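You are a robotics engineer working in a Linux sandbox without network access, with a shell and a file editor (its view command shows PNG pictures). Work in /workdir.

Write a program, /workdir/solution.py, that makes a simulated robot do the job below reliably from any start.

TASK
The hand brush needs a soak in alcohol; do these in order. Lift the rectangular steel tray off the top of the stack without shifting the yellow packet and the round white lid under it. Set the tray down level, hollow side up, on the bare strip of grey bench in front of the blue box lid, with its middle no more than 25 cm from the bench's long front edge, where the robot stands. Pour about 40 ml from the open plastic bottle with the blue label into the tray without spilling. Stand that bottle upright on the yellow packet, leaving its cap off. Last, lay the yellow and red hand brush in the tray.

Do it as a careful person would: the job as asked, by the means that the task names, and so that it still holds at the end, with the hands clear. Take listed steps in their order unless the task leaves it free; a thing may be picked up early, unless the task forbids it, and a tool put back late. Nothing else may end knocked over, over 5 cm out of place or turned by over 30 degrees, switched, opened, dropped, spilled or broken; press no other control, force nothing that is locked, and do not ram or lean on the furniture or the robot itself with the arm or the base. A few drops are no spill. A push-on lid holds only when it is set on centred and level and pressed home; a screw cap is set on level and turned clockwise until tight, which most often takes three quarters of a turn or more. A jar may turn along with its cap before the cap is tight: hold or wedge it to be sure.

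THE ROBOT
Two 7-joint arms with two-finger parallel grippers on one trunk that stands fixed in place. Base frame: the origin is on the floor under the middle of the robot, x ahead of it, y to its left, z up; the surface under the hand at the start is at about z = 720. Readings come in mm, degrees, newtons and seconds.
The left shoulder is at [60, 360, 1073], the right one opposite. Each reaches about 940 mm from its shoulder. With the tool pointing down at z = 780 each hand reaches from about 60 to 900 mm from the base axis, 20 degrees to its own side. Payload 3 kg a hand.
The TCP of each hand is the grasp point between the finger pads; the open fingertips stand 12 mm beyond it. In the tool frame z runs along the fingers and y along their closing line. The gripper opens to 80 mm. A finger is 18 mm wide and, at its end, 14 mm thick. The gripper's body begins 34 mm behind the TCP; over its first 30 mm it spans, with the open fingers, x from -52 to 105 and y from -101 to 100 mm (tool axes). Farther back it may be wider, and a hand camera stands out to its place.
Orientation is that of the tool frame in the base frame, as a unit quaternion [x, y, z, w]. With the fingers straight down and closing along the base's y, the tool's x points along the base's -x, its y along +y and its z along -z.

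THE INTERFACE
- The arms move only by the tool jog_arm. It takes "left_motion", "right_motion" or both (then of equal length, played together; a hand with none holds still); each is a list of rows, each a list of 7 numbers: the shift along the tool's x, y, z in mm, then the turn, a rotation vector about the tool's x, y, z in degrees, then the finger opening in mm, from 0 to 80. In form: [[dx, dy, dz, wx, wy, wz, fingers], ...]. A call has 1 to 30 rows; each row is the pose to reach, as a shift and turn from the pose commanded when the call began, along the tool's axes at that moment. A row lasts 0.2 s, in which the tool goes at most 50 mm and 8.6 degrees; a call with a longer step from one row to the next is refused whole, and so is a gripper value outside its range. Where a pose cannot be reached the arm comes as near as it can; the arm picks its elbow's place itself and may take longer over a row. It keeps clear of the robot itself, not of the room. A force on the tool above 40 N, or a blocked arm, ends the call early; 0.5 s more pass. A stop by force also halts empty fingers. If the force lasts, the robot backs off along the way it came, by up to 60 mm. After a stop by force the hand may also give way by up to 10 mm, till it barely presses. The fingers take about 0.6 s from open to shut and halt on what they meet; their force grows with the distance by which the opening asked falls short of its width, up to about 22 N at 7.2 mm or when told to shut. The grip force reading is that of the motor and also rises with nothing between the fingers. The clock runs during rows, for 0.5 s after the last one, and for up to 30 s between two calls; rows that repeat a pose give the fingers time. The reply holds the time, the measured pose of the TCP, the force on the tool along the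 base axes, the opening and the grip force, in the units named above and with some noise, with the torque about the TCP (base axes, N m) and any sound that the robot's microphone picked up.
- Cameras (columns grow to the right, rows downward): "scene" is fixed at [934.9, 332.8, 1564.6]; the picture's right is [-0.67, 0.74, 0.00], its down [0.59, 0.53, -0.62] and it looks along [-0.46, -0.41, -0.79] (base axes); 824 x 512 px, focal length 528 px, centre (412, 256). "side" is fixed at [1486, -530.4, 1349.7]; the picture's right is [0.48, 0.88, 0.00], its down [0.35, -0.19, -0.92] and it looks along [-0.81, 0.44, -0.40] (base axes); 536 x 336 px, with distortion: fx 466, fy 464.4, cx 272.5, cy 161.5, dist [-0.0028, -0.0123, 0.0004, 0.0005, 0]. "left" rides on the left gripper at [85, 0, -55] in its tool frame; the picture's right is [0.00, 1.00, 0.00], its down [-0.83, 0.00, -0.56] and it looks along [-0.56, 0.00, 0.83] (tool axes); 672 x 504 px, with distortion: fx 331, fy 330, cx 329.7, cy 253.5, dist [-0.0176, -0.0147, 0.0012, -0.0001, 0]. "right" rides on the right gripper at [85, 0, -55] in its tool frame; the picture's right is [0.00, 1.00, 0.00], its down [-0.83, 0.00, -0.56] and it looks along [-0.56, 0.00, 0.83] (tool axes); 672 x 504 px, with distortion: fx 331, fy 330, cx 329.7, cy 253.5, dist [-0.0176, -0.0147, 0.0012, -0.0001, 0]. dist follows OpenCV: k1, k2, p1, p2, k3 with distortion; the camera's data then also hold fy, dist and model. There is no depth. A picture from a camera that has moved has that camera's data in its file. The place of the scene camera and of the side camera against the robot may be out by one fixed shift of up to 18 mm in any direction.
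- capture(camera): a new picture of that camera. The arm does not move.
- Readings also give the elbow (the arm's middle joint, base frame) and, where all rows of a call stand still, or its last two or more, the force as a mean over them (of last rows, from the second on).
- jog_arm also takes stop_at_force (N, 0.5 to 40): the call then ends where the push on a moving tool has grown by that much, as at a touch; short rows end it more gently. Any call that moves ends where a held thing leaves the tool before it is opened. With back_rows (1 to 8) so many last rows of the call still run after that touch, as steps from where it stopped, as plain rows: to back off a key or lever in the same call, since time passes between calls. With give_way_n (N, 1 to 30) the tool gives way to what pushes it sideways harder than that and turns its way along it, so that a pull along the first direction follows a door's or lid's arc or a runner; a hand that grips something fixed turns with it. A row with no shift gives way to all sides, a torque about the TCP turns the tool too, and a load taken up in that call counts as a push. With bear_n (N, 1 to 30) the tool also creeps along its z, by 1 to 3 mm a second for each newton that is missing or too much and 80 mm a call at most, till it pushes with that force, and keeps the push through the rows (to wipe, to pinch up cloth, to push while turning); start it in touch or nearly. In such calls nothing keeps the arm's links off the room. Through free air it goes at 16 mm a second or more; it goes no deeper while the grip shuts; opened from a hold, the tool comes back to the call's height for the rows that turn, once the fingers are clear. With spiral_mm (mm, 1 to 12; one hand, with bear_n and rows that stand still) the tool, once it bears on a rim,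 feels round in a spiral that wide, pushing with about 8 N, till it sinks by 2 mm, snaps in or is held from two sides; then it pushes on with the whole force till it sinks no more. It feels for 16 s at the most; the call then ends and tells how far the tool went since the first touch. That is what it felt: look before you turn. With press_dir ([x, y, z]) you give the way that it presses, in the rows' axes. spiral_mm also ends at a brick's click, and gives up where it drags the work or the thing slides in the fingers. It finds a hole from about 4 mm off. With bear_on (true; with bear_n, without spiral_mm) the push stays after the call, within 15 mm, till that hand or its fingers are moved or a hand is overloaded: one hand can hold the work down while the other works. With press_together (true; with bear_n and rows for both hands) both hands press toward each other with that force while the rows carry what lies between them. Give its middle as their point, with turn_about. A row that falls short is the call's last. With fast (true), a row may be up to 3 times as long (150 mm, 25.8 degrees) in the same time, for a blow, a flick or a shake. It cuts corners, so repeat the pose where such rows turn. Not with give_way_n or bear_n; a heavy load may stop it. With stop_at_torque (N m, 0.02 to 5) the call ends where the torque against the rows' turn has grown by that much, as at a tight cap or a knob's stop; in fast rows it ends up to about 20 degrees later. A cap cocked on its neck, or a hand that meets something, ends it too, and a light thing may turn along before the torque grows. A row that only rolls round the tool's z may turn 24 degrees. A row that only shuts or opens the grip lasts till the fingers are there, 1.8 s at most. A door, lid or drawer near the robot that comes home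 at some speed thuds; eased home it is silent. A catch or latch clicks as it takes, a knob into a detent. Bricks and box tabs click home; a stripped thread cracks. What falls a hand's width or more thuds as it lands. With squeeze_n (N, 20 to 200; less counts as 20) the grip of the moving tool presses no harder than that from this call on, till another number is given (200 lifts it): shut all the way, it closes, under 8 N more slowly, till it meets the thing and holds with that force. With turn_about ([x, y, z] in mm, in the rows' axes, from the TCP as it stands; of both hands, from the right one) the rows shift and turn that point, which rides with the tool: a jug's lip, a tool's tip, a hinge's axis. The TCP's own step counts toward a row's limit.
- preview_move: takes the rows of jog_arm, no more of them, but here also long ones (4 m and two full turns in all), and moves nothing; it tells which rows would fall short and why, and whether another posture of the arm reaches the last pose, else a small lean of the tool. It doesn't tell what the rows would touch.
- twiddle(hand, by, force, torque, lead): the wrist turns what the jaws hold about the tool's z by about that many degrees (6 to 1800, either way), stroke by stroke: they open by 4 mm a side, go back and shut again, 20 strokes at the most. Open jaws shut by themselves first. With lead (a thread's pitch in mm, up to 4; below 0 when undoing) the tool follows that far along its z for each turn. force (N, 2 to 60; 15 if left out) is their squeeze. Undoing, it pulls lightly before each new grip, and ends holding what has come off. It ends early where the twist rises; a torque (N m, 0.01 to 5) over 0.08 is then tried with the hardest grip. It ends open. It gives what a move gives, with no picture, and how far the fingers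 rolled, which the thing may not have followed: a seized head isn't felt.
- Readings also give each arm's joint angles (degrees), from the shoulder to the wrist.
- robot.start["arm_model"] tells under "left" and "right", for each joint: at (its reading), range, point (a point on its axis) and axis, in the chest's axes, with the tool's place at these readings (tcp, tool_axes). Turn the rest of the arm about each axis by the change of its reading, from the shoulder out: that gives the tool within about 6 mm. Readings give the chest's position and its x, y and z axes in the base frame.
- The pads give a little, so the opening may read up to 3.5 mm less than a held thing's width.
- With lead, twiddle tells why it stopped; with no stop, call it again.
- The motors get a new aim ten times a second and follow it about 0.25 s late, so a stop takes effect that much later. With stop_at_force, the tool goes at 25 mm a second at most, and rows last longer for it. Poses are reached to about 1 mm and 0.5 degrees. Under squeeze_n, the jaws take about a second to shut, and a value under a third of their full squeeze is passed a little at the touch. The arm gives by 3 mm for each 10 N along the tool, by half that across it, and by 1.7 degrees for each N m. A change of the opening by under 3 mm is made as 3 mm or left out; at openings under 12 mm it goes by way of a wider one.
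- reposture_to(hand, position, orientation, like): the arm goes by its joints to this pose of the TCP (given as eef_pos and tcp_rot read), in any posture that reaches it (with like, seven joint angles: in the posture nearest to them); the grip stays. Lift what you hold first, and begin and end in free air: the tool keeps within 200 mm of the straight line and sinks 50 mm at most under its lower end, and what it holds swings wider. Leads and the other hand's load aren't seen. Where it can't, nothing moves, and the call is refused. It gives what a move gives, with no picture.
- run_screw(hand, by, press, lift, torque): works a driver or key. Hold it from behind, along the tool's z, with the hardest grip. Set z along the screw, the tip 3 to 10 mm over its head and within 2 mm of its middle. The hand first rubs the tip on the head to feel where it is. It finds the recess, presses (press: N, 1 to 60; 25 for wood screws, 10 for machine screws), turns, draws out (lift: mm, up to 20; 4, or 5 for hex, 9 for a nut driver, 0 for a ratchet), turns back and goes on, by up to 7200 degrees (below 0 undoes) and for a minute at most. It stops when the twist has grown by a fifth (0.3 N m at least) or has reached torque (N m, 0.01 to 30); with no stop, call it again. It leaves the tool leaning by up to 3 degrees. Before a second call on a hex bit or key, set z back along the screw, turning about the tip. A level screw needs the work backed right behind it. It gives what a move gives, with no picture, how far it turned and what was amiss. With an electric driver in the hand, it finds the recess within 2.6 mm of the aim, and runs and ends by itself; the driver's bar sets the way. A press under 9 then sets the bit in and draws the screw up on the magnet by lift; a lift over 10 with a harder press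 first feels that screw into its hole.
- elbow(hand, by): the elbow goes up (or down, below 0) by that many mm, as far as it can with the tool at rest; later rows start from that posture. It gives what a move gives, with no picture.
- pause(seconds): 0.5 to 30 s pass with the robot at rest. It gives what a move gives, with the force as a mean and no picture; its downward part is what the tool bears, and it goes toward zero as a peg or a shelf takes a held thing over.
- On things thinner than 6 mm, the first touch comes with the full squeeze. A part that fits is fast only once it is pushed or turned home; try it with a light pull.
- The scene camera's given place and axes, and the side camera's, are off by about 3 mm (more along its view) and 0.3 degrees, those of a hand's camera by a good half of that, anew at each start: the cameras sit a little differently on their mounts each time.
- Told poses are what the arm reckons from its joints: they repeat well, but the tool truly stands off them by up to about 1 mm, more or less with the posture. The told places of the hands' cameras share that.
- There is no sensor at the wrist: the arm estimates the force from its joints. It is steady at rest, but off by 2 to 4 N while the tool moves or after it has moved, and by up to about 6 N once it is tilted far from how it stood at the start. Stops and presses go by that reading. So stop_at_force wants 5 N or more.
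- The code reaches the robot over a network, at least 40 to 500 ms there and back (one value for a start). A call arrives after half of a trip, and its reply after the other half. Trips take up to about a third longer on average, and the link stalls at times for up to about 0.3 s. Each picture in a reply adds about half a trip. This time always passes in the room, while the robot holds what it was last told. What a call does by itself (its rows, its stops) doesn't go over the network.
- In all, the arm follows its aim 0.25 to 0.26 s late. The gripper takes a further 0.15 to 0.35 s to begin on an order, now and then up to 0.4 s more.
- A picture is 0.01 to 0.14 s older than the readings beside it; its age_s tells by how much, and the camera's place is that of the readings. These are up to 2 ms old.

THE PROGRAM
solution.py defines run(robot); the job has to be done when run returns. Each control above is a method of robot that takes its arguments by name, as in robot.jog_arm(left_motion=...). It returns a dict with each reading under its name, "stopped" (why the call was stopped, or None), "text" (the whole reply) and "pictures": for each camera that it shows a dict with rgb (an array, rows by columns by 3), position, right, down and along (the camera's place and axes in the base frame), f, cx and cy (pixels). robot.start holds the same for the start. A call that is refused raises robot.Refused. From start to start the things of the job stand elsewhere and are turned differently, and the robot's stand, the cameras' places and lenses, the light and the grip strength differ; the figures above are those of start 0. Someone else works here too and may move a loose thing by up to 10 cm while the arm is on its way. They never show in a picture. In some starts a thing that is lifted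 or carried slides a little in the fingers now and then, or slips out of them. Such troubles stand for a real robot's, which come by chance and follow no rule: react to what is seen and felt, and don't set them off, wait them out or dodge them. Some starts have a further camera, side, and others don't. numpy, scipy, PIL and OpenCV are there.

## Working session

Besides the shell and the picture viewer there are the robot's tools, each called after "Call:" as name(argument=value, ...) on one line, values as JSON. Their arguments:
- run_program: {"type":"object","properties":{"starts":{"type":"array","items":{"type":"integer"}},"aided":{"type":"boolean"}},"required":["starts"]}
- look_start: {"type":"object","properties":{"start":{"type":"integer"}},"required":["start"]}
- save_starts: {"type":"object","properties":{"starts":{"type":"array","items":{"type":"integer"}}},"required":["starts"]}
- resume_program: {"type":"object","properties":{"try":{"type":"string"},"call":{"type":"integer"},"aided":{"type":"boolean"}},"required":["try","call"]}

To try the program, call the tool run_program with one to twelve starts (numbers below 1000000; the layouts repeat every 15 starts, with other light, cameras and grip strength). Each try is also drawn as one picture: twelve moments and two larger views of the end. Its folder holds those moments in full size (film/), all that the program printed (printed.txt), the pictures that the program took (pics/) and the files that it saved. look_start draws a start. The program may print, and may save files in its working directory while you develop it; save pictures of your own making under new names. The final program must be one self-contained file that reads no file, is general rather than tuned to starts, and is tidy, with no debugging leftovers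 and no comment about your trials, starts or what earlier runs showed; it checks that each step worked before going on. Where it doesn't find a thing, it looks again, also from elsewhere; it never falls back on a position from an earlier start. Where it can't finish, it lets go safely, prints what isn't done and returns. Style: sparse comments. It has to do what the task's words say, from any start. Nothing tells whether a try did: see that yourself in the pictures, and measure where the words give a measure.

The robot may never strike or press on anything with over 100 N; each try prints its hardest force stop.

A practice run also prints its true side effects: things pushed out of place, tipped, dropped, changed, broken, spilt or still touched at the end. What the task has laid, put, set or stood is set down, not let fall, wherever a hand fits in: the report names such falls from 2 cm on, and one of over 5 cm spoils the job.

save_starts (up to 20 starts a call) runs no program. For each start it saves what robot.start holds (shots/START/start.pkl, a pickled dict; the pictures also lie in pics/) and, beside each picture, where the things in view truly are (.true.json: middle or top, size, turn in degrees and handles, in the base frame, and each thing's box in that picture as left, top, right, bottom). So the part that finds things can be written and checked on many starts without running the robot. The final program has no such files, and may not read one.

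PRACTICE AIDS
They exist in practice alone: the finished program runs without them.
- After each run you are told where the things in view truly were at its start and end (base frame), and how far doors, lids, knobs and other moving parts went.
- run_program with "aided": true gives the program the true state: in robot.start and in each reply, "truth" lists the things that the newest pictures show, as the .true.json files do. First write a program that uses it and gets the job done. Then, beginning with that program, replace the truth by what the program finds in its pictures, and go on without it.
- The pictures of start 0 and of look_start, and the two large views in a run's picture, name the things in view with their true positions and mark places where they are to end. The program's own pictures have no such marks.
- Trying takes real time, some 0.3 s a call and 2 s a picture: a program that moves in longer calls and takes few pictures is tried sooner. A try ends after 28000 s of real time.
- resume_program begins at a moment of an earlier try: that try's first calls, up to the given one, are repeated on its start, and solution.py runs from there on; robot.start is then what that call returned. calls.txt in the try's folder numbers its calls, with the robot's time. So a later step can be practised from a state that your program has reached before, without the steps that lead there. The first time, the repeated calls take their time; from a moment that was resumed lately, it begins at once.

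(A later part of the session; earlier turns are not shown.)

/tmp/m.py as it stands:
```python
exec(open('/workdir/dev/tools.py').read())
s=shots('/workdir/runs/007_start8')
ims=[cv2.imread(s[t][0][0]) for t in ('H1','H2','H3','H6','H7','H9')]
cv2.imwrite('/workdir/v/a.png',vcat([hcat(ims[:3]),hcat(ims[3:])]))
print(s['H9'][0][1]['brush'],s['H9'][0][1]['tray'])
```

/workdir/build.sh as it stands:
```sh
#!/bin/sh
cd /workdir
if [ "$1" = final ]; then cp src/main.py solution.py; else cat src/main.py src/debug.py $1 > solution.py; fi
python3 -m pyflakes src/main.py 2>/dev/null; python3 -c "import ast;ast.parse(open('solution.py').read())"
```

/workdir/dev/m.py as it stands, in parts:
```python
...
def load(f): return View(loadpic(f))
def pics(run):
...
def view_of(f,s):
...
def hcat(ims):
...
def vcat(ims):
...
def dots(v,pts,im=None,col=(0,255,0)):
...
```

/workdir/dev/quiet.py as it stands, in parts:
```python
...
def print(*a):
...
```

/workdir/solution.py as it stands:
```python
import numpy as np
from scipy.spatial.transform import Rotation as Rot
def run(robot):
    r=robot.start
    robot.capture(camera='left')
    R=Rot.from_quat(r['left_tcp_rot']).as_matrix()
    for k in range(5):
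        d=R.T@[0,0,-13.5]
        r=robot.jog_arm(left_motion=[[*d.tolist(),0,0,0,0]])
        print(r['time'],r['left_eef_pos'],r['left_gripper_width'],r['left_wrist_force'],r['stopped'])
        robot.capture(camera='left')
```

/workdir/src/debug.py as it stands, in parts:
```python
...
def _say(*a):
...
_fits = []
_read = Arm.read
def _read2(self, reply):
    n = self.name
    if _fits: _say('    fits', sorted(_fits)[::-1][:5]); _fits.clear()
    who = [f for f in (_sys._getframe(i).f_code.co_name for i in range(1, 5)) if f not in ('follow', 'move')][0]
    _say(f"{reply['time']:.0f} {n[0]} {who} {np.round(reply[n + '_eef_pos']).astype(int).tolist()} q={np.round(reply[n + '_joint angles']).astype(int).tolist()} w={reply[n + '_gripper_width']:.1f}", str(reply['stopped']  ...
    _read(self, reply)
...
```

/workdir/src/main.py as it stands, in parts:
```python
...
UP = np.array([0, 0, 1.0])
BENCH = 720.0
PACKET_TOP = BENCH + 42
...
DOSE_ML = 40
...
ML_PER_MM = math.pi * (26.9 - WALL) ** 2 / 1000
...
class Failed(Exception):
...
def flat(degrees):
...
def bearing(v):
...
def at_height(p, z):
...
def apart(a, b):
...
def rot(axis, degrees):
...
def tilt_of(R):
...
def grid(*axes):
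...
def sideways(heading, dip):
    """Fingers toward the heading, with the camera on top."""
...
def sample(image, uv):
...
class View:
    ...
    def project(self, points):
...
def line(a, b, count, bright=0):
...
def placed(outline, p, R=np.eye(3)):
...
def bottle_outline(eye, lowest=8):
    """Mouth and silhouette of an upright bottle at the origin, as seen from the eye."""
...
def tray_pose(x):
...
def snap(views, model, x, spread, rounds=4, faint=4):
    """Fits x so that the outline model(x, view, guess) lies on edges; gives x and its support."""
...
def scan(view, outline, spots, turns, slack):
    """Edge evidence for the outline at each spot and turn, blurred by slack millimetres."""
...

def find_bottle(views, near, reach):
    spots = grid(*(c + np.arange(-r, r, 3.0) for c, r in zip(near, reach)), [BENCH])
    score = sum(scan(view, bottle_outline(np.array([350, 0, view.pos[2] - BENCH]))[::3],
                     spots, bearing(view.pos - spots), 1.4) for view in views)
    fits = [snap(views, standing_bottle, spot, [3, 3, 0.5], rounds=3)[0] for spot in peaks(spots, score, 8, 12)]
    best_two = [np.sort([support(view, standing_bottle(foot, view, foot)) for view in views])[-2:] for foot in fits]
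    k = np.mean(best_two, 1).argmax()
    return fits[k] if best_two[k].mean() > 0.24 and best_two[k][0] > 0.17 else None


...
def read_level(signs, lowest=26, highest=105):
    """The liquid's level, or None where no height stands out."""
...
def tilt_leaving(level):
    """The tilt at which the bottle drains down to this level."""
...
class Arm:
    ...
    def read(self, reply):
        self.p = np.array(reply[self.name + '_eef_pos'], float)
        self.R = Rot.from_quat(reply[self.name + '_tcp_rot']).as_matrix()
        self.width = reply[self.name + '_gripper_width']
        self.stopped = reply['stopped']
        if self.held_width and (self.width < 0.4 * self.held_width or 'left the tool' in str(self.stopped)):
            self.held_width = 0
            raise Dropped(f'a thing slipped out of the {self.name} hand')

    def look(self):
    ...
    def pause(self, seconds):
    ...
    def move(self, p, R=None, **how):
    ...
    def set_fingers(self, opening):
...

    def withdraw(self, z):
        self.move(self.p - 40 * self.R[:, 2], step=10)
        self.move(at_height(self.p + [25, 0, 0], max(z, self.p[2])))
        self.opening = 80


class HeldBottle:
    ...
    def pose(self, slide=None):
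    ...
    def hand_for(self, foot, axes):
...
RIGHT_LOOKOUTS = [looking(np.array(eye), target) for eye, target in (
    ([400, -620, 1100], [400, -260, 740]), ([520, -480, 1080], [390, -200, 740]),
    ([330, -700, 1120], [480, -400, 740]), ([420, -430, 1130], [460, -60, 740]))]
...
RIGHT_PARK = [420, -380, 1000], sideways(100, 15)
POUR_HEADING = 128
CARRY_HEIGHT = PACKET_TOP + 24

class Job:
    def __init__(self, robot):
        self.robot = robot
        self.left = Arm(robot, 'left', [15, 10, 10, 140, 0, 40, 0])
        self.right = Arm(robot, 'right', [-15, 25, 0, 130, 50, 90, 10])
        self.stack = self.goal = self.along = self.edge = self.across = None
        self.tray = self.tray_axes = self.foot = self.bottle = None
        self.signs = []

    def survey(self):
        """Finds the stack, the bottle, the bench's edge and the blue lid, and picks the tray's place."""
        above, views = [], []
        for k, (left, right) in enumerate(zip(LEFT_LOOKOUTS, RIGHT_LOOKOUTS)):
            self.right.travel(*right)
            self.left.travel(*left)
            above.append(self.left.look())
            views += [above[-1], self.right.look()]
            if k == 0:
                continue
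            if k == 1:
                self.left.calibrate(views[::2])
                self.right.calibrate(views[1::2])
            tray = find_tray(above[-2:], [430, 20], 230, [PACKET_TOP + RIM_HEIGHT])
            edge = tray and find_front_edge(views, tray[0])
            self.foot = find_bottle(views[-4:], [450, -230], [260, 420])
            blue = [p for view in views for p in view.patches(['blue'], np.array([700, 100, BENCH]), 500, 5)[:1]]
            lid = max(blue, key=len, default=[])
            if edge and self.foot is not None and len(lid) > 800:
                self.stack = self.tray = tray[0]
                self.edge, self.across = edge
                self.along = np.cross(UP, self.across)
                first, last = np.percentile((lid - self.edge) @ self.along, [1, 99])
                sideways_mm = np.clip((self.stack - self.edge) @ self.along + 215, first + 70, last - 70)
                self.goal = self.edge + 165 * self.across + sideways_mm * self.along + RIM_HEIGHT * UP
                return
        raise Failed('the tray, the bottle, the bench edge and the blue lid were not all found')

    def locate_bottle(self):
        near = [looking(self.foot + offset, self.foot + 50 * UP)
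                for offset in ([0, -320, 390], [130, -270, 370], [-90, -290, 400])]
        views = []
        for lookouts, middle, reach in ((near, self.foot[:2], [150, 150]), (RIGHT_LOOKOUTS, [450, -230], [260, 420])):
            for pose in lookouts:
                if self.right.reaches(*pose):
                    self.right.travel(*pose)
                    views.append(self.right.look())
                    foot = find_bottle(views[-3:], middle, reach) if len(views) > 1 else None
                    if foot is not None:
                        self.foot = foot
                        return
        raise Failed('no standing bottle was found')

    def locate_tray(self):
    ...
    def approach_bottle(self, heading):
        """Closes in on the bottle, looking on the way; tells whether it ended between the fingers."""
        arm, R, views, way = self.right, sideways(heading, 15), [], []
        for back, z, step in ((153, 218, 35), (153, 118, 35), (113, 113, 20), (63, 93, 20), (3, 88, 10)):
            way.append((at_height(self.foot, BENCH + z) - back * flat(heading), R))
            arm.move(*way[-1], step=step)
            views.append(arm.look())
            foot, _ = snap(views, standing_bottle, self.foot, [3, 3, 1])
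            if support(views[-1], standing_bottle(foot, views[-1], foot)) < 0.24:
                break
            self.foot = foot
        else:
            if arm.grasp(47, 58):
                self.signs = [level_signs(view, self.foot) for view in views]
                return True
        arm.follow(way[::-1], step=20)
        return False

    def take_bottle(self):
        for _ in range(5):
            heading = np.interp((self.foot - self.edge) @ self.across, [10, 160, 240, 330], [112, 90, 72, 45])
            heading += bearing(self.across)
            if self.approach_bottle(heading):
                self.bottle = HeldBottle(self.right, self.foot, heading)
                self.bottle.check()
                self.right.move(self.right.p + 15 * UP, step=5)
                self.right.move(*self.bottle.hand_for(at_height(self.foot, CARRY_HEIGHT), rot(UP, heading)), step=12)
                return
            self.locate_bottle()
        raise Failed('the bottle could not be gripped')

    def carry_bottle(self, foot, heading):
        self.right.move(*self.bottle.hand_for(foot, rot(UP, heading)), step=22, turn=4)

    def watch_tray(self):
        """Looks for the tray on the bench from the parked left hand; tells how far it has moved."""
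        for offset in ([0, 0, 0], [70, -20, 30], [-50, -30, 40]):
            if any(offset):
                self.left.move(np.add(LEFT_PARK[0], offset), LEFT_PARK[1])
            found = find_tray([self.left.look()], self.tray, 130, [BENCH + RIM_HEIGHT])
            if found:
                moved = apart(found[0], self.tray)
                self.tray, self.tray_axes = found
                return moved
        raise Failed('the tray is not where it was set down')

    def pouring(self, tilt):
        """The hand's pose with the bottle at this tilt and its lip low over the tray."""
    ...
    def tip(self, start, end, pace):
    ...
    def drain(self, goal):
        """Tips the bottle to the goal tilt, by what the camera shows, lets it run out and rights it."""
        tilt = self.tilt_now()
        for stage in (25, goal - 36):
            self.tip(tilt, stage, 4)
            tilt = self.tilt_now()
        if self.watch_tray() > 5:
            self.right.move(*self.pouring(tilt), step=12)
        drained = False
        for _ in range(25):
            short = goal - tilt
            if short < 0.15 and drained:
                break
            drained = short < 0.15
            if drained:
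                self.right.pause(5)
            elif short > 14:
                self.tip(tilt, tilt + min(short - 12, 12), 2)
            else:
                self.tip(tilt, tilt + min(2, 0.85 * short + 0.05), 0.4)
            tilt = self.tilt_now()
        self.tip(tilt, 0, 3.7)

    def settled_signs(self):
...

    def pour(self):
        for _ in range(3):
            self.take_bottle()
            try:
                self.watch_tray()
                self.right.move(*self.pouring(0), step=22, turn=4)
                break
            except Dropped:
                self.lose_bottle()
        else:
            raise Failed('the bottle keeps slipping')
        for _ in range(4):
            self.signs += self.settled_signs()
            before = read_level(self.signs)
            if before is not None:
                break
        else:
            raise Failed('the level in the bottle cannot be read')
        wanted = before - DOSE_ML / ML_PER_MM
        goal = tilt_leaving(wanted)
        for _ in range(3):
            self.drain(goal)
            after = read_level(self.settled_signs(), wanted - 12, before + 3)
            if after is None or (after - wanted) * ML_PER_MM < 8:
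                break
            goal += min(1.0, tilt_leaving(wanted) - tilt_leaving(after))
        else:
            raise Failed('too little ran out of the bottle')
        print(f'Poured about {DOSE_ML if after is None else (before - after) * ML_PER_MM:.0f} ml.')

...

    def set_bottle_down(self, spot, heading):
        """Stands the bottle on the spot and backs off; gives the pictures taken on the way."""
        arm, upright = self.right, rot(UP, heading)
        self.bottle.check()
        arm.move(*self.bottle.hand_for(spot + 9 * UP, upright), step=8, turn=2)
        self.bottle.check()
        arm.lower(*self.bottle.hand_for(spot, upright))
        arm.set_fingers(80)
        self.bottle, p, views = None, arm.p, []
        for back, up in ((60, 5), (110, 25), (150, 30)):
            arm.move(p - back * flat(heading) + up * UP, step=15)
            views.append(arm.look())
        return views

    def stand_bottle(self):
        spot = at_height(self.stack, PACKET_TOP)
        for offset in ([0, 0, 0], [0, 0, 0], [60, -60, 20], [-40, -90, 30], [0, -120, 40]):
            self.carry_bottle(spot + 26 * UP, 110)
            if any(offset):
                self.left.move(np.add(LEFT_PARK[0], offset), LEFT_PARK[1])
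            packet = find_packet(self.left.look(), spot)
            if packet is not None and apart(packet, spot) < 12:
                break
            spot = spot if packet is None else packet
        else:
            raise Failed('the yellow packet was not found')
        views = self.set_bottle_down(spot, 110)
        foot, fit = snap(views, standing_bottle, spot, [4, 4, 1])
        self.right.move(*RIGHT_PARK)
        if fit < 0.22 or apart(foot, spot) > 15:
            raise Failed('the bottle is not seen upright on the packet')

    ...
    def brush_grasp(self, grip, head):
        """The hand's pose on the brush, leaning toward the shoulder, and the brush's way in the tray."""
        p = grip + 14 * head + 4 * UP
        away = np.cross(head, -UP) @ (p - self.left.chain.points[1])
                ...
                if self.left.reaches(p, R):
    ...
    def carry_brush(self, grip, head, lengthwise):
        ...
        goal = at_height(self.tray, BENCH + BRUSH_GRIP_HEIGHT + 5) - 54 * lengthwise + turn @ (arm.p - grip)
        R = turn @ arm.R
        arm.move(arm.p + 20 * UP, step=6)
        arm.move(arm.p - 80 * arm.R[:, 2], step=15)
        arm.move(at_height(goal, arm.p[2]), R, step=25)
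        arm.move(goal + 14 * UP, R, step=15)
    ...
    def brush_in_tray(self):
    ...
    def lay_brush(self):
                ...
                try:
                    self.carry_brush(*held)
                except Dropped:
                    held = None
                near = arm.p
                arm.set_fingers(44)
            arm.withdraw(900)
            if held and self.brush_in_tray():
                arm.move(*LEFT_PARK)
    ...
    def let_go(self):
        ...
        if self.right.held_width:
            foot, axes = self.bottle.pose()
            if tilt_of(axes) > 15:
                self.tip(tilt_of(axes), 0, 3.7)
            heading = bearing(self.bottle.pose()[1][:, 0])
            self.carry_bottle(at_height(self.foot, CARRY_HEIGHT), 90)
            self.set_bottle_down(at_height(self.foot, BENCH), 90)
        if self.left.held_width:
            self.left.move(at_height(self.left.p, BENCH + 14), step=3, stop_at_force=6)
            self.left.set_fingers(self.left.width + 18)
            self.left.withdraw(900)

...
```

View /workdir/v/a.png

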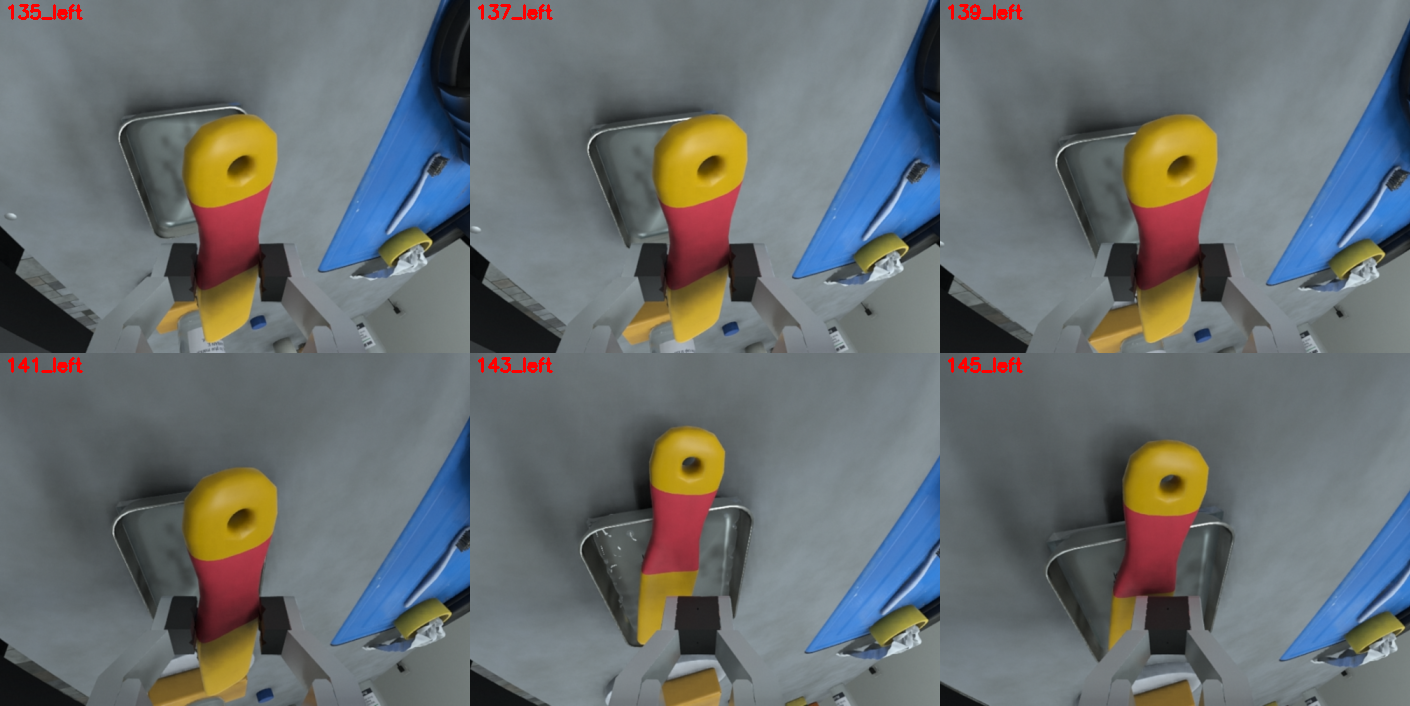

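```bash
cd /workdir && python3 - <<'E'
exec(open('/workdir/dev/m.py').read())
ps=pics('runs/008_start20')[44:47]
ims=[]
for p in ps:
    v=view_of(*p)
    for z in (743,739):
        R=rot(UP,-73);xs=np.arange(-90,90,1/6);ys=np.arange(25,-25,-1/6)
        P=grid(xs,ys,[0])@R.T+[820,62,z]
        im=np.clip(sample(v.rgb,v.project(P)),0,255).reshape(len(ys),len(xs),3)[:,:,::-1].astype(np.uint8).copy()
        for x in range(-80,81,10): cv2.line(im,((x+90)*6,0),((x+90)*6,300),(255,255,255) if x else (0,0,0),1)
        for y in (-16,0,16): cv2.line(im,(0,(25-y)*6),(1080,(25-y)*6),(255,255,255),1)
        if z==743: ims.append(im)
cv2.imwrite('v/a.png',vcat(ims))
E
```

```text
(no output)
```

View /workdir/v/a.png

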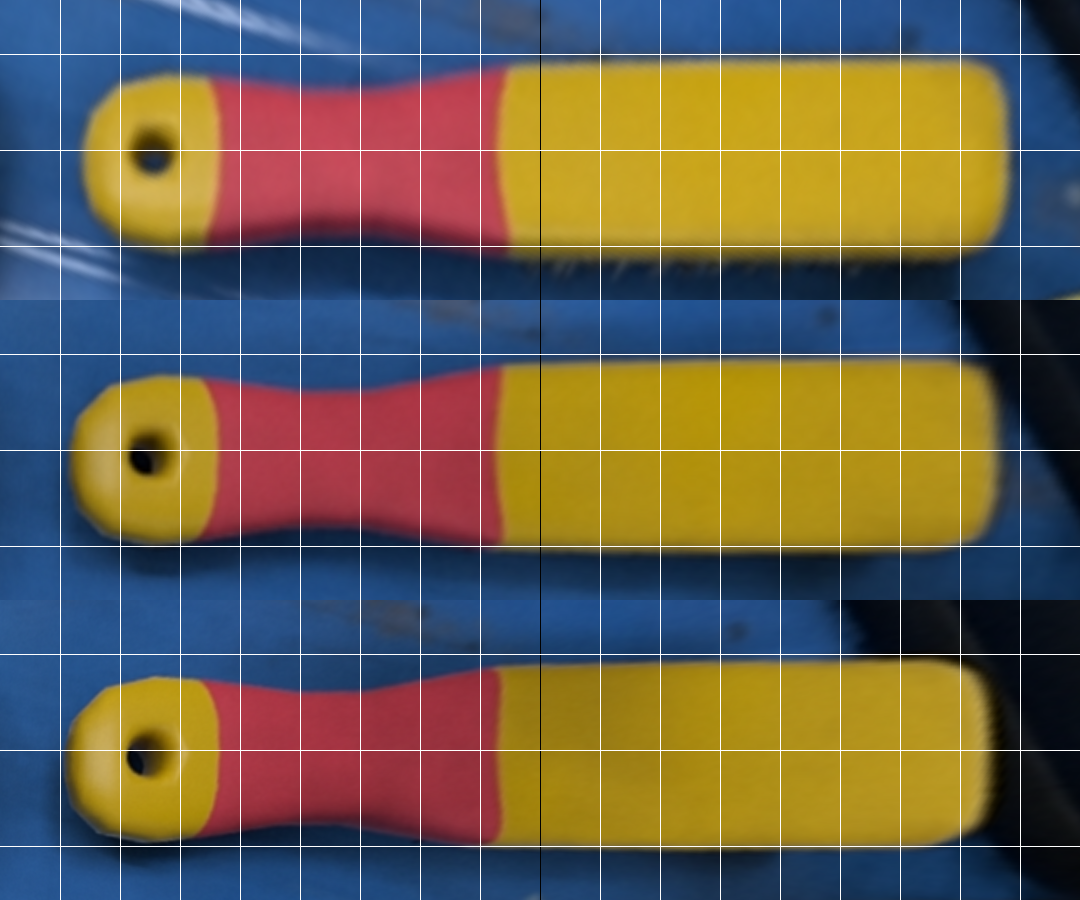

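```bash
cd /workdir && cat > /tmp/b.py <<'E'
exec(open('/workdir/dev/m.py').read())
def brush_outline():
    side = np.c_[[-77, -74.5, -70, -63, -54, -40, -30, -7, 30, 68, 74, 76.5],
                 [3, 8, 12.3, 14, 13.3, 11.3, 11.3, 15, 15.8, 15.6, 13, 7], np.zeros(12)]
    ring = np.vstack([side * [1, -1, 1], side[::-1], side[:1] * [1, -1, 1]])
    parts = [line(a, b, int(np.linalg.norm(b - a) / 4) + 3, -1)[1:-1] for a, b in zip(ring, ring[1:])]
    return np.vstack(parts + [line([x, -9, 3.5], [x, 9, 3.5], 8, side) for x, side in ((-53.7, -1), (-7, 1))])
BRUSH=brush_outline()
def warm(v):
    smooth = cv2.GaussianBlur(np.log((v.rgb[...,0] + 25)/(v.rgb[...,2]+25)), (0, 0), 0.8)
    slopes = np.dstack([cv2.Sobel(smooth, cv2.CV_32F, 1, 0), cv2.Sobel(smooth, cv2.CV_32F, 0, 1)])
    v.slopes = slopes / max(np.percentile(np.linalg.norm(slopes, axis=2), 35), 0.005)
    return v
if __name__=='__main__':
  ps=pics('runs/008_start20')[44:47]
  ims=[]
  print(len(BRUSH))
  for p in ps:
    v=warm(view_of(*p))
    x,f=snap([v],lambda x,v,g: placed(BRUSH,*tray_pose(x)),[818,60,740,-71,0,0],[4,4,4,4,4,4],faint=10)
    print(x,f)
  err=np.array(ps[0][1]['pos'])-load(ps[0][0]).pos; err=load(ps[0][0]).axes@err
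  for f,tcp in zip(sorted(glob.glob('runs/009_start20/pics/*left.png')),([407,254,838],[407,254,824],[407,253.3,810],[407,253.4,797],[406.5,253.7,783],[407,254,770])):
    v=warm(load(f));v.pos+=err@v.axes
    best=[]
    for s in (1,2,3):
        x,fit=snap([v],lambda x,v,g: placed(BRUSH,*tray_pose(x)),[407,238,tcp[2]-3,-90,0,0],s*np.array([1.5,3,3,1.5,6,6]),rounds=4+s,faint=10)
        print(s,x-[*tcp,0,0,0],round(fit,2));best.append((fit,x))
    x=max(best,key=lambda b:b[0])[1]
    ims.append(cv2.resize(dots(v,placed(BRUSH,*tray_pose(x))),None,fx=.7,fy=.7,interpolation=cv2.INTER_AREA))
  cv2.imwrite('v/a.png',vcat([hcat(ims[:3]),hcat(ims[3:])]))
E
python3 /tmp/b.py
```

```text
114
[817.5  60.6 744.6 -72.8  -0.1   8.7] 0.8071445638429345
[818.3  63.  742.7 -73.   -1.1   4.1] 0.8463446450365287
[818.7  63.  741.9 -73.   -1.4   2.8] 0.7497159228029465
1 [  2.2 -14.   -5.5 -91.6  -3.2   1.2] 0.38
2 [  2.2 -14.8  -8.5 -91.7   0.   -0.9] 0.43
3 [  2.1 -12.5  -5.  -91.8  -1.4 -12.5] 0.51
1 [  1.8 -15.6  -4.7 -92.1  -0.9 -12.2] 0.47
2 [  1.8 -15.   -4.5 -92.   -0.8 -12.6] 0.47
3 [  1.8 -15.5  -4.7 -92.1  -0.9 -12.6] 0.48
1 [  2.  -17.2  -5.  -92.   -0.8 -11.5] 0.43
2 [  1.8 -15.   -4.  -92.   -0.6 -13.2] 0.43
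3 [  2.2 -23.3  -8.4 -92.1  -1.   -4. ] 0.35
1 [  1.5 -19.7 -10.4 -91.8  -0.2   6.8] 0.44
2 [  1.4 -20.8 -10.2 -92.1  -0.8   6.9] 0.4
3 [  1.8 -16.9  -9.6 -91.6   0.1   2.4] 0.41
1 [  0.8 -17.1   1.2 -94.7  -0.7  -1.3] 0.11
2 [ -3.7 -10.1  -7.5 -92.6  -8.6   0.9] 0.14
3 [ -6.8  -7.3 -19.7 -88.6 -18.7  20.9] 0.07
1 [ -1.6  -5.  -29.6 -89.9  16.7  15.2] 0.09
2 [ -3.2 -11.7 -27.7 -90.4  12.5  16. ] 0.12
3 [ -5.2  -9.4 -26.4 -97.2   4.9  35.7] 0.21
```

View /workdir/v/a.png

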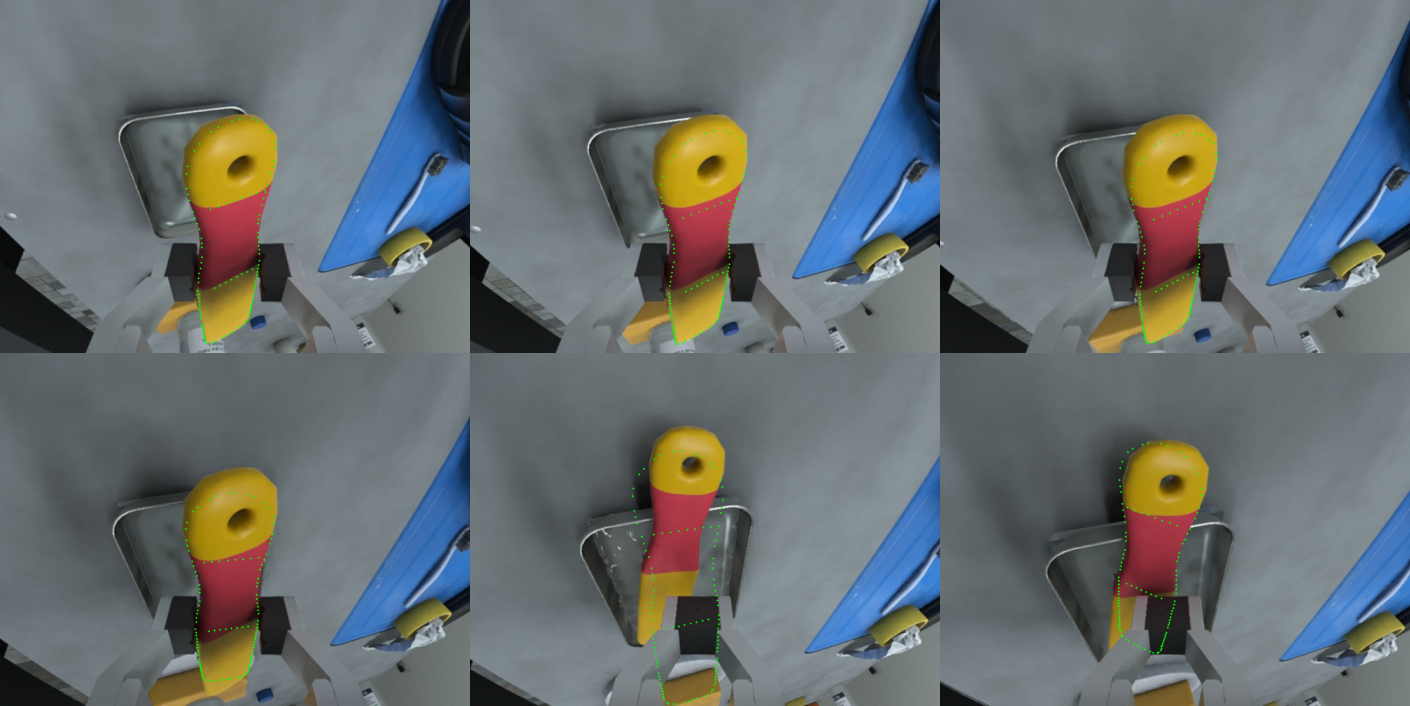

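```bash
cd /workdir && cp src/main.py src/main_v1.py && python3 - <<'E'
s=open('src/main.py').read()
def rep(a,b,n=1):
    global s
    assert s.count(a)==n,(s.count(a),a)
    s=s.replace(a,b)
rep("""        if self.held_width and (self.width < 0.4 * self.held_width or 'left the tool' in str(self.stopped)):
""","""        narrower = self.held_width - self.width > max(1.3, 0.2 * self.held_width)
        if self.held_width and (narrower or 'left the tool' in str(self.stopped)):
""")
rep("""    def withdraw(self, z):
""","""    def shed(self, opening, lowest):
        \"\"\"Opens the fingers; what still hangs in them is first lowered until it bears.\"\"\"
        self.held_width = 0
        self.pause(1)
        if self.width > 1:
            self.move(at_height(self.p, min(lowest, self.p[2])), step=3, stop_at_force=5)
        self.set_fingers(opening)

    def withdraw(self, z):
""")
rep("""def find_bottle(views, near, reach):
    spots = grid(*(c + np.arange(-r, r, 3.0) for c, r in zip(near, reach)), [BENCH])
    score = sum(scan(view, bottle_outline(np.array([350, 0, view.pos[2] - BENCH]))[::3],
""","""def find_bottle(views, near, reach):
    spots = grid(*(c + np.arange(-r, r, 3.0) for c, r in zip(near, reach)), [near[2]])
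    score = sum(scan(view, bottle_outline(np.array([350, 0, view.pos[2] - near[2]]))[::3],
""")
rep("find_bottle(views[-4:], [450, -230], [260, 420])","find_bottle(views[-4:], *BOTTLE_AREA)")
rep("""        for lookouts, middle, reach in ((near, self.foot[:2], [150, 150]), (RIGHT_LOOKOUTS, [450, -230], [260, 420])):
""","""        for lookouts, area in ((near, (self.foot, [150, 150])), (RIGHT_LOOKOUTS, BOTTLE_AREA)):
""")
rep("find_bottle(views[-3:], middle, reach)","find_bottle(views[-3:], *area)")
rep("""POUR_HEADING = 128
""","""BOTTLE_AREA = [450, -230, BENCH], [260, 420]
POUR_HEADING = 128
STAND_HEADING = 110
""")
rep("""        self.tray = self.tray_axes = self.foot = self.bottle = None
        self.signs = []
""","""        self.tray = self.tray_axes = self.foot = self.bottle = self.first_level = None
        self.signs = []

    def ground(self, p):
        return at_height(p, PACKET_TOP if apart(p, self.stack) < 55 else BENCH)
""")
rep("""        arm, R, views, way = self.right, sideways(heading, 15), [], []
        for back, z, step in ((153, 218, 35), (153, 118, 35), (113, 113, 20), (63, 93, 20), (3, 88, 10)):
            way.append((at_height(self.foot, BENCH + z) - back * flat(heading), R))
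""","""        arm, R, views, way = self.right, sideways(heading, 15), [], []
        for back, z, step in ((153, 218, 35), (153, 118, 35), (113, 113, 20), (63, 93, 20), (3, 88, 10)):
            way.append((self.ground(self.foot) + z * UP - back * flat(heading), R))
""")
rep("""                break
            self.foot = foot
        else:
""","""                break
            if len(views) > 1:
                self.foot = foot
        else:
""")
rep("""                self.right.move(*self.bottle.hand_for(at_height(self.foot, CARRY_HEIGHT), rot(UP, heading)), step=12)
                return
            self.locate_bottle()
        raise Failed('the bottle could not be gripped')
""","""                self.right.move(*self.bottle.hand_for(at_height(self.foot, CARRY_HEIGHT), rot(UP, heading)), step=12)
                return
            self.locate_bottle()
        raise Failed('the bottle could not be gripped')

    def with_bottle(self, action):
        \"\"\"Does the action with the bottle in hand, taking it up again if it slips out.\"\"\"
        for _ in range(4):
            try:
                if self.bottle is None:
                    self.take_bottle()
                return action()
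            except Dropped:
                self.foot, self.bottle = self.ground(self.bottle.pose()[0]), None
                self.right.shed(80, self.foot[2] + 90)
                self.right.move(self.right.p + 130 * UP)
                self.locate_bottle()
        raise Failed('the bottle keeps slipping')
""")
rep("""            if short < 0.15 and drained:
                break
            drained = short < 0.15
""","""            if short < 0.25 and drained:
                break
            drained = short < 0.25
""")
rep("min(2, 0.85 * short + 0.05), 0.4)","min(2, 0.6 * short + 0.05), 0.4)")
a=s.index("    def pour(self):"); b=s.index("    def set_bottle_down(self")
s=s[:a]+'''    def dose(self):
        self.watch_tray()
        self.right.move(*self.pouring(0), step=22, turn=4)
        for _ in range(4):
            if self.first_level is None:
                self.signs += self.settled_signs()
                self.first_level = read_level(self.signs)
        if self.first_level is None:
            raise Failed('the level in the bottle cannot be read')
        wanted = self.first_level - DOSE_ML / ML_PER_MM
        goal = tilt_leaving(wanted)
        for _ in range(4):
            self.drain(goal)
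            level = read_level(self.settled_signs(), wanted - 12, self.first_level + 3)
            if level is None or (level - wanted) * ML_PER_MM < 6:
                return wanted if level is None else level
            goal += min(1.0, 0.7 * (tilt_leaving(wanted) - tilt_leaving(level)))
        raise Failed('too little ran out of the bottle')

    def pour(self):
        level = self.with_bottle(self.dose)
        print(f'Poured about {(self.first_level - level) * ML_PER_MM:.0f} ml.')

'''+s[b:]
rep("""    def stand_bottle(self):
        spot =""","""    def bring_to_packet(self):
        spot =""")
rep("self.carry_bottle(spot + 26 * UP, 110)","self.carry_bottle(at_height(spot, CARRY_HEIGHT), STAND_HEADING)")
rep("""        views = self.set_bottle_down(spot, 110)
""","""        return spot, self.set_bottle_down(spot, STAND_HEADING)

    def stand_bottle(self):
        spot, views = self.with_bottle(self.bring_to_packet)
""")
rep("p = grip + 14 * head + 4 * UP","p = grip + 42 * head + 4 * UP")
rep("""        R = turn @ arm.R
        arm.move(arm.p + 20""","""        R = turn @ arm.R
        # The brush may settle flat against the leaning pads, so half of the lean is taken back.
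        R = rot(np.cross(UP, R[:, 1]), math.degrees(math.asin(R[2, 1])) / 2) @ R
        arm.move(arm.p + 20""")
rep("""                    self.carry_brush(*held)
                except Dropped:
                    held = None
                near = arm.p
                arm.set_fingers(44)
""","""                    self.carry_brush(*held)
                    arm.set_fingers(44)
                except Dropped:
                    arm.shed(44, BENCH + 23)
                near = arm.p
""")
rep("""            if held and self.brush_in_tray():""","""            if apart(near, self.tray) < 80 and self.brush_in_tray():""")
rep("""            foot, axes = self.bottle.pose()
            if tilt_of(axes) > 15:
                self.tip(tilt_of(axes), 0, 3.7)
            heading = bearing(self.bottle.pose()[1][:, 0])
""","""            tilt = tilt_of(self.bottle.pose()[1])
            if tilt > 15:
                self.tip(tilt, 0, 3.7)
""")
rep("""            self.set_bottle_down(at_height(self.foot, BENCH), 90)
        if self.left.held_width:
            self.left.move(at_height(self.left.p, BENCH + 14), step=3, stop_at_force=6)
            self.left.set_fingers(self.left.width + 18)
""","""            self.set_bottle_down(self.ground(self.foot), 90)
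        if self.left.held_width:
            self.left.shed(self.left.width + 18, BENCH + 14)
""")
open('src/main.py','w').write(s)
d=open('src/debug.py').read()
d=d.replace("""if f not in ('follow', 'move')]""","""if f not in ('follow', 'move', '_read2', 'g')]""").replace("for i in range(1, 5)) if","for i in range(1, 7) if _depth() > i) if")
d=d.replace("_read = Arm.read\n","""def _depth():
    n, f = 0, _sys._getframe(1)
    while f: n, f = n + 1, f.f_back
    return n
_read = Arm.read
""")
d+='''
_lower = Arm.lower
def _lower2(self, p, R):
    if self.name == 'left': self.look()
    return _lower(self, p, R)
Arm.lower = _lower2
_tn = Job.tilt_now
def _tn2(self):
    t = _tn(self)
    z = self.right.R[:, 2]
    _say('    handtilt %.2f' % math.degrees(math.atan2(-z[2], z @ flat(POUR_HEADING))))
    return t
Job.tilt_now = _tn2
'''
open('src/debug.py','w').write(d)
E
./build.sh
```

```text
(no output)
```

Call:
run_program(starts=[20,21,22,23])

```text
start 20: the program ran to its end; ended at 189 s after 116 calls; force stops 0; side effects: none; picture: runs/010_start20/film.png
truly, at the start (base frame, mm): steel dish for used swabs middle [380.0, 0.0, 771.0], turned -90.0 degrees; bench front top [378.0, 170.0, 720.0], turned -90.0 degrees; alcohol refill bottle middle [402.0, -351.0, 795.0], turned 105.0 degrees; yellow taped packet middle [380.0, 0.0, 747.0], turned -90.0 degrees; yellow hand brush middle [820.0, 62.0, 732.0], turned -73.0 degrees; blue screw cap middle [500.0, -250.0, 728.0], turned -90.0 degrees; cream brush cup middle [610.0, -570.0, 768.0], turned -90.0 degrees; black right sandal middle [716.0, 259.0, 760.0], turned 136.0 degrees; white wipe middle [775.0, -91.0, 750.0], its own corners [[769.0, -13.0, 747.0], [708.0, -155.0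, 721.0], [822.0, -179.0, 720.0], [794.0, -19.0, 744.0]], 58% lying open; pale blue toothbrush middle [715.0, 91.0, 727.0], turned 95.0 degrees; sponge middle [750.0, -610.0, 736.0]
truly, at the end (base frame, mm): steel dish for used swabs middle [404.0, 213.0, 729.0], turned -90.0 degrees; bench front top [378.0, 170.0, 720.0], turned -90.0 degrees; alcohol refill bottle middle [379.0, -5.0, 837.0], turned 135.0 degrees; yellow taped packet middle [380.0, 0.0, 747.0], turned -90.0 degrees; yellow hand brush middle [405.0, 238.0, 738.0], turned -91.0 degrees; blue screw cap middle [500.0, -250.0, 728.0], turned -90.0 degrees; cream brush cup middle [610.0, -570.0, 768.0], turned -90.0 degrees; black right sandal middle [716.0, 259.0, 760.0], turned 136.0 degrees
truly, parts that move: steel pump dish slides from 0 (shut) to 6 (open) mm: -0 at the start, -0 to -0 on the way, -0 at the end
Poured about 39 ml.
All steps are done.

start 21: the program ran to its end; ended at 162 s after 120 calls; force stops 0; side effects: hand brush tipped; hand brush is still touched; picture: runs/010_start21/film.png
truly, at the start (base frame, mm): steel dish for used swabs middle [380.0, 0.0, 771.0], turned -90.0 degrees; bench front top [378.0, 170.0, 720.0], turned -90.0 degrees; alcohol refill bottle middle [362.0, -130.0, 795.0], turned 14.0 degrees; yellow taped packet middle [380.0, 0.0, 747.0], turned -90.0 degrees; yellow hand brush middle [820.0, 62.0, 732.0], turned -73.0 degrees; blue screw cap middle [500.0, -250.0, 728.0], turned -90.0 degrees; white pail lid middle [380.0, 0.0, 726.0], turned -90.0 degrees; white wipe middle [775.0, -91.0, 750.0], its own corners [[769.0, -13.0, 747.0], [708.0, -155.0, 721.0], [822.0, -179.0, 720.0], [794.0, -19.0, 744.0]],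 58% lying open; black right sandal middle [716.0, 259.0, 760.0], turned 136.0 degrees
truly, at the end (base frame, mm): steel dish for used swabs middle [399.0, 215.0, 729.0], turned -90.0 degrees; bench front top [378.0, 170.0, 720.0], turned -90.0 degrees; alcohol refill bottle middle [382.0, -2.0, 837.0], turned 32.0 degrees; yellow taped packet middle [380.0, 0.0, 747.0], turned -90.0 degrees; yellow hand brush middle [829.0, 64.0, 737.0], turned -68.0 degrees; yellow tape roll middle [780.0, -48.0, 735.0], turned -50.0 degrees; white bowl middle [918.0, 130.0, 750.0], turned -90.0 degrees; pale blue toothbrush middle [715.0, 91.0, 727.0], turned 95.0 degrees; black left sandal middle [942.0, -18.0, 760.0], turned 45.0 degrees; white wipe middle [775.0, -91.0, 750.0], its own corners [[769.0, -13.0, 747.0], [708.0, -155.0, 721.0], [822.0, -179.0, 720.0], [794.0, -19.0, 744.0]], 58% lying open; glass pump bottle middle [930.0, 242.0, 760.0], turned -81.0 degrees; steel pump collar middle [930.0, 242.0, 768.0], turned -81.0 degrees; steel pump dish middle [930.0, 242.0, 815.0], slid to -0.0 (shut 0.0, open 6.0); black right sandal middle [716.0, 259.0, 760.0], turned 136.0 degrees; blue screw cap middle [500.0, -250.0, 728.0], turned -90.0 degrees; clear swab tub middle [885.0, 392.0, 755.0], turned -90.0 degrees
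truly, parts that move: steel pump dish slides from 0 (shut) to 6 (open) mm: -0 at the start, -0 to -0 on the way, -0 at the end
Poured about 43 ml.
Stopped: the left arm fell short: out of reach. Not done: lay the brush in the tray.

start 22: the program ran to its end; ended at 102 s after 75 calls; force stops 0; side effects: none; picture: runs/010_start22/film.png
truly, at the start (base frame, mm): steel dish for used swabs middle [380.0, 0.0, 771.0], turned -90.0 degrees; bench front top [378.0, 170.0, 720.0], turned -90.0 degrees; alcohol refill bottle middle [504.0, -39.0, 795.0], turned -101.0 degrees; yellow taped packet middle [380.0, 0.0, 747.0], turned -90.0 degrees; yellow hand brush middle [820.0, 62.0, 732.0], turned -73.0 degrees; blue screw cap middle [500.0, -250.0, 728.0], turned -90.0 degrees; white wipe middle [775.0, -91.0, 750.0], its own corners [[769.0, -13.0, 747.0], [708.0, -155.0, 721.0], [822.0, -179.0, 720.0], [794.0, -19.0, 744.0]], 58% lying open; yellow tape roll middle [780.0, -48.0, 735.0], turned -50.0 degrees
truly, at the end (base frame, mm): steel dish for used swabs middle [405.0, 214.0, 729.0], turned -90.0 degrees; bench front top [378.0, 170.0, 720.0], turned -90.0 degrees; alcohol refill bottle middle [505.0, -40.0, 795.0], turned -77.0 degrees; yellow taped packet middle [380.0, 0.0, 747.0], turned -90.0 degrees; yellow hand brush middle [820.0, 62.0, 732.0], turned -73.0 degrees; blue screw cap middle [500.0, -250.0, 728.0], turned -90.0 degrees; white pail lid middle [380.0, 0.0, 726.0], turned -90.0 degrees; white wipe middle [775.0, -91.0, 750.0], its own corners [[769.0, -13.0, 747.0], [708.0, -155.0, 721.0], [822.0, -179.0, 720.0], [794.0, -19.0, 744.0]], 58% lying open; yellow tape roll middle [780.0, -48.0, 735.0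], turned -50.0 degrees; pale blue toothbrush middle [715.0, 91.0, 727.0], turned 95.0 degrees; cream brush cup middle [610.0, -570.0, 768.0], turned -90.0 degrees
Stopped: the tray is not where it was set down. Not done: pour the alcohol; stand the bottle on the packet; lay the brush in the tray.

start 23: the program ran to its end; ended at 200 s after 125 calls; force stops 0; side effects: hand brush tipped; picture: runs/010_start23/film.png
truly, at the start (base frame, mm): steel dish for used swabs middle [430.0, 50.0, 771.0], turned -90.0 degrees; bench front top [428.0, 220.0, 720.0], turned -90.0 degrees; alcohol refill bottle middle [383.0, -257.0, 795.0], turned 8.0 degrees; yellow taped packet middle [430.0, 50.0, 747.0], turned -90.0 degrees; yellow hand brush middle [870.0, 112.0, 732.0], turned -73.0 degrees; blue screw cap middle [550.0, -200.0, 728.0], turned -90.0 degrees; black right sandal middle [766.0, 309.0, 760.0], turned 136.0 degrees; white pail lid middle [430.0, 50.0, 726.0], turned -90.0 degrees; white wipe middle [825.0, -41.0, 750.0], its own corners [[820.0, 37.0, 747.0], [758.0, -105.0, 721.0], [872.0, -129.0, 720.0], [844.0, 31.0, 744.0]], 58% lying open; pale blue toothbrush middle [765.0, 141.0, 727.0], turned 95.0 degrees
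truly, at the end (base frame, mm): steel dish for used swabs middle [453.0, 265.0, 729.0], turned -90.0 degrees; bench front top [428.0, 220.0, 720.0], turned -90.0 degrees; alcohol refill bottle middle [429.0, 45.0, 837.0], turned 18.0 degrees; yellow taped packet middle [430.0, 50.0, 747.0], turned -90.0 degrees; yellow hand brush middle [888.0, 119.0, 734.0], turned -75.0 degrees; yellow tape roll middle [830.0, 2.0, 735.0], turned -50.0 degrees; pale blue toothbrush middle [765.0, 141.0, 727.0], turned 95.0 degrees; white wipe middle [825.0, -41.0, 750.0], its own corners [[820.0, 37.0, 747.0], [758.0, -105.0, 721.0], [872.0, -129.0, 720.0], [844.0, 31.0, 744.0]], 58% lying open; white bowl middle [968.0, 180.0, 750.0], turned -90.0 degrees; black left sandal middle [992.0, 32.0, 760.0], turned 45.0 degrees; black right sandal middle [766.0, 309.0, 760.0], turned 136.0 degrees; steel pump dish middle [980.0, 292.0, 815.0], slid to -0.0 (shut 0.0, open 6.0); steel pump collar middle [980.0, 292.0, 768.0], turned -81.0 degrees; glass pump bottle middle [980.0, 292.0, 760.0], turned -81.0 degrees; blue screw cap middle [550.0, -200.0, 728.0], turned -90.0 degrees; cream brush cup middle [660.0, -520.0, 768.0], turned -90.0 degrees
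truly, parts that move: steel pump dish slides from 0 (shut) to 6 (open) mm: -0 at the start, -0 to -0 on the way, -0 at the end
Poured about 36 ml.
Stopped: the brush is out of reach. Not done: lay the brush in the tray.
```

```bash
cd /workdir && for s in 21 23; do echo == $s; sed -n '/FINAL LEVEL/,$p' runs/010_start$s/dbg.txt | cut -c1-200; done; echo == 22; tail -42 runs/010_start22/dbg.txt | cut -c1-200
```

```text
== 21
FINAL LEVEL 48.0
    snap stand_bottle ([381.21, -3.04, 761.75], 0.42)
146 r stand_bottle [420, -379, 1001] q=[-23, 4, -8, 138, 49, 100, 28] w=79.9 
    pic 48 left
  > find_tray ([399.78, 212.57, 736.17], R[-89.6, 0.6, -0.2])
  > watch_tray 2.14
    fits [0.57, 0.41, 0.41, 0.23, 0.23]
150 l travel [560, 179, 1060] q=[15, -4, 5, 127, -1, 53, 11] w=79.9 
    pic 49 left
  > find_brush ([811.35, 90.76, 739.0], [0.3, -0.95, -0.0])
153 l travel [777, 76, 925] q=[19, 51, 4, 62, -4, 67, 13] w=79.9 
    pic 50 left
  > find_brush ([811.76, 91.5, 739.0], [0.3, -0.95, -0.0])
156 l take_brush [790, 56, 859] q=[15, 52, 11, 77, -21, 37, -38] w=79.9 
    pic 51 left
  > find_brush ([812.28, 88.47, 739.0], [0.3, -0.95, -0.0])
158 l take_brush [810, 52, 792] q=[16, 63, 10, 66, -21, 37, -39] w=46.1 
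    pic 52 left
  > find_brush ([809.79, 91.73, 745.55], [0.3, -0.95, -0.0])
160 l take_brush [823, 51, 751] q=[17, 73, 10, 55, -20, 38, -40] w=46.1 
162 l set_fingers [826, 50, 760] q=[17, 72, 10, 55, -20, 38, -40] w=9.2 
== 23
FINAL LEVEL 60.75
    snap stand_bottle ([429.26, 44.35, 761.52], 0.37)
168 r stand_bottle [422, -380, 999] q=[-26, 5, -5, 138, 49, 101, 28] w=80.0 
    pic 47 left
  > find_tray ([452.65, 263.63, 737.85], R[-90.1, 0.8, 0.1])
  > watch_tray 0.81
    fits [0.6, 0.6, 0.6, 0.43, 0.42]
173 l travel [560, 179, 1061] q=[8, -4, 12, 127, 0, 53, 10] w=80.0 
    pic 48 left
  > find_brush ([857.84, 138.77, 739.0], [0.3, -0.95, -0.0])
177 l travel [823, 124, 925] q=[15, 62, 4, 43, -4, 75, 8] w=80.0 
    pic 49 left
  > find_brush ([859.87, 140.51, 739.0], [0.3, -0.95, -0.0])
180 l take_brush [817, 98, 850] q=[16, 52, 4, 80, -29, 26, -33] w=80.0 
    pic 50 left
  > find_brush ([860.09, 138.83, 739.0], [0.3, -0.95, -0.0])
183 l take_brush [853, 99, 783] q=[15, 67, 5, 63, -28, 27, -36] w=46.1 
    pic 51 left
  > find_brush ([861.35, 137.27, 739.0], [0.3, -0.95, -0.0])
186 l take_brush [872, 97, 749] q=[16, 79, 6, 46, -26, 32, -39] w=46.1 stopped in row 8 (left hand): the force on the tool changed by as much as was asked; the c
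188 l set_fingers [874, 96, 758] q=[16, 78, 5, 47, -26, 31, -38] w=9.8 
  > take_brush ([861.35, 137.27, 739.0], [0.3, -0.95, -0.0], [-0.0, -1.0, 0.0])
190 l carry_brush [872, 97, 768] q=[16, 75, 5, 50, -26, 31, -38] w=0.0 stopped in row 4 (left hand): the held thing left the tool; the commanded pose is now the 
192 l pause [872, 97, 768] q=[16, 75, 5, 50, -26, 31, -38] w=0.0 
194 l set_fingers [872, 97, 768] q=[16, 75, 5, 50, -26, 31, -38] w=43.5 
195 l withdraw [853, 97, 804] q=[16, 65, 4, 64, -27, 28, -36] w=43.5 
197 l withdraw [879, 96, 899] q=[14, 61, 8, 57, -24, 39, -41] w=43.5 
199 l travel [781, 82, 926] q=[18, 51, 5, 62, -4, 67, 13] w=43.5 
    pic 52 left
  > find_brush ([882.88, 149.94, 739.0], [0.32, -0.95, -0.0])
== 22
    pic 22 right
    snap check ([-3.88, -1.07, 5.6, -3.28, 0.06], 0.56)
  > tilt_now 0.29
    handtilt 12.13
76 r tip [436, 174, 866] q=[31, 37, 15, 105, 61, 53, 50] w=53.0 
    pic 23 right
    snap check ([-3.86, -1.42, 5.84, -3.1, -0.09], 0.52)
  > tilt_now 24.81
    handtilt 36.69
78 r tip [444, 162, 833] q=[46, 36, 4, 106, 40, 40, 69] w=53.0 
    pic 24 right
    snap check ([-4.42, -1.23, 5.74, -3.13, -0.11], 0.47)
  > tilt_now 51.01
    handtilt 63.00
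    pic 25 left
  > find_tray None
    fits [0.42, 0.39, 0.34, 0.32, 0.25]
80 l watch_tray [550, 470, 1051] q=[23, -8, -35, 129, -5, 58, -99] w=80.0 
    pic 26 left
  > find_tray None
    fits [0.37, 0.32, 0.19, 0.14, 0.11]
82 l watch_tray [430, 460, 1059] q=[16, -32, -29, 148, -17, 62, -91] w=80.0 
    pic 27 left
  > find_tray None
    fits [0.4, 0.4, 0.32, 0.22, 0.14]
87 r tip [422, 191, 879] q=[23, 45, 21, 101, 74, 68, 39] w=53.0 
90 r carry_bottle [504, -43, 881] q=[2, 26, 16, 132, 98, 66, 22] w=53.0 
    pic 28 right
    snap check ([-4.52, -1.0, 5.19, -3.02, -0.1], 0.50)
92 r set_bottle_down [505, -43, 822] q=[2, 35, 16, 128, 99, 65, 16] w=53.0 
    pic 29 right
    snap check ([-3.84, -0.89, 5.05, -3.03, -0.15], 0.48)
95 r lower [505, -43, 813] q=[2, 36, 15, 128, 99, 65, 15] w=53.0 stopped in row 8 (right hand): the force on the tool changed by as much as was asked; the 
97 r set_fingers [505, -43, 813] q=[2, 36, 15, 128, 99, 65, 15] w=80.0 
98 r set_bottle_down [504, -102, 818] q=[-2, 34, 12, 131, 93, 70, 15] w=80.0 
    pic 30 right
100 r set_bottle_down [506, -153, 838] q=[-6, 30, 9, 134, 87, 73, 17] w=80.0 
    pic 31 right
101 r set_bottle_down [505, -193, 844] q=[-9, 29, 6, 134, 83, 76, 18] w=80.0 
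    pic 32 right
  > read_level 60.00
FINAL LEVEL 60.0
```

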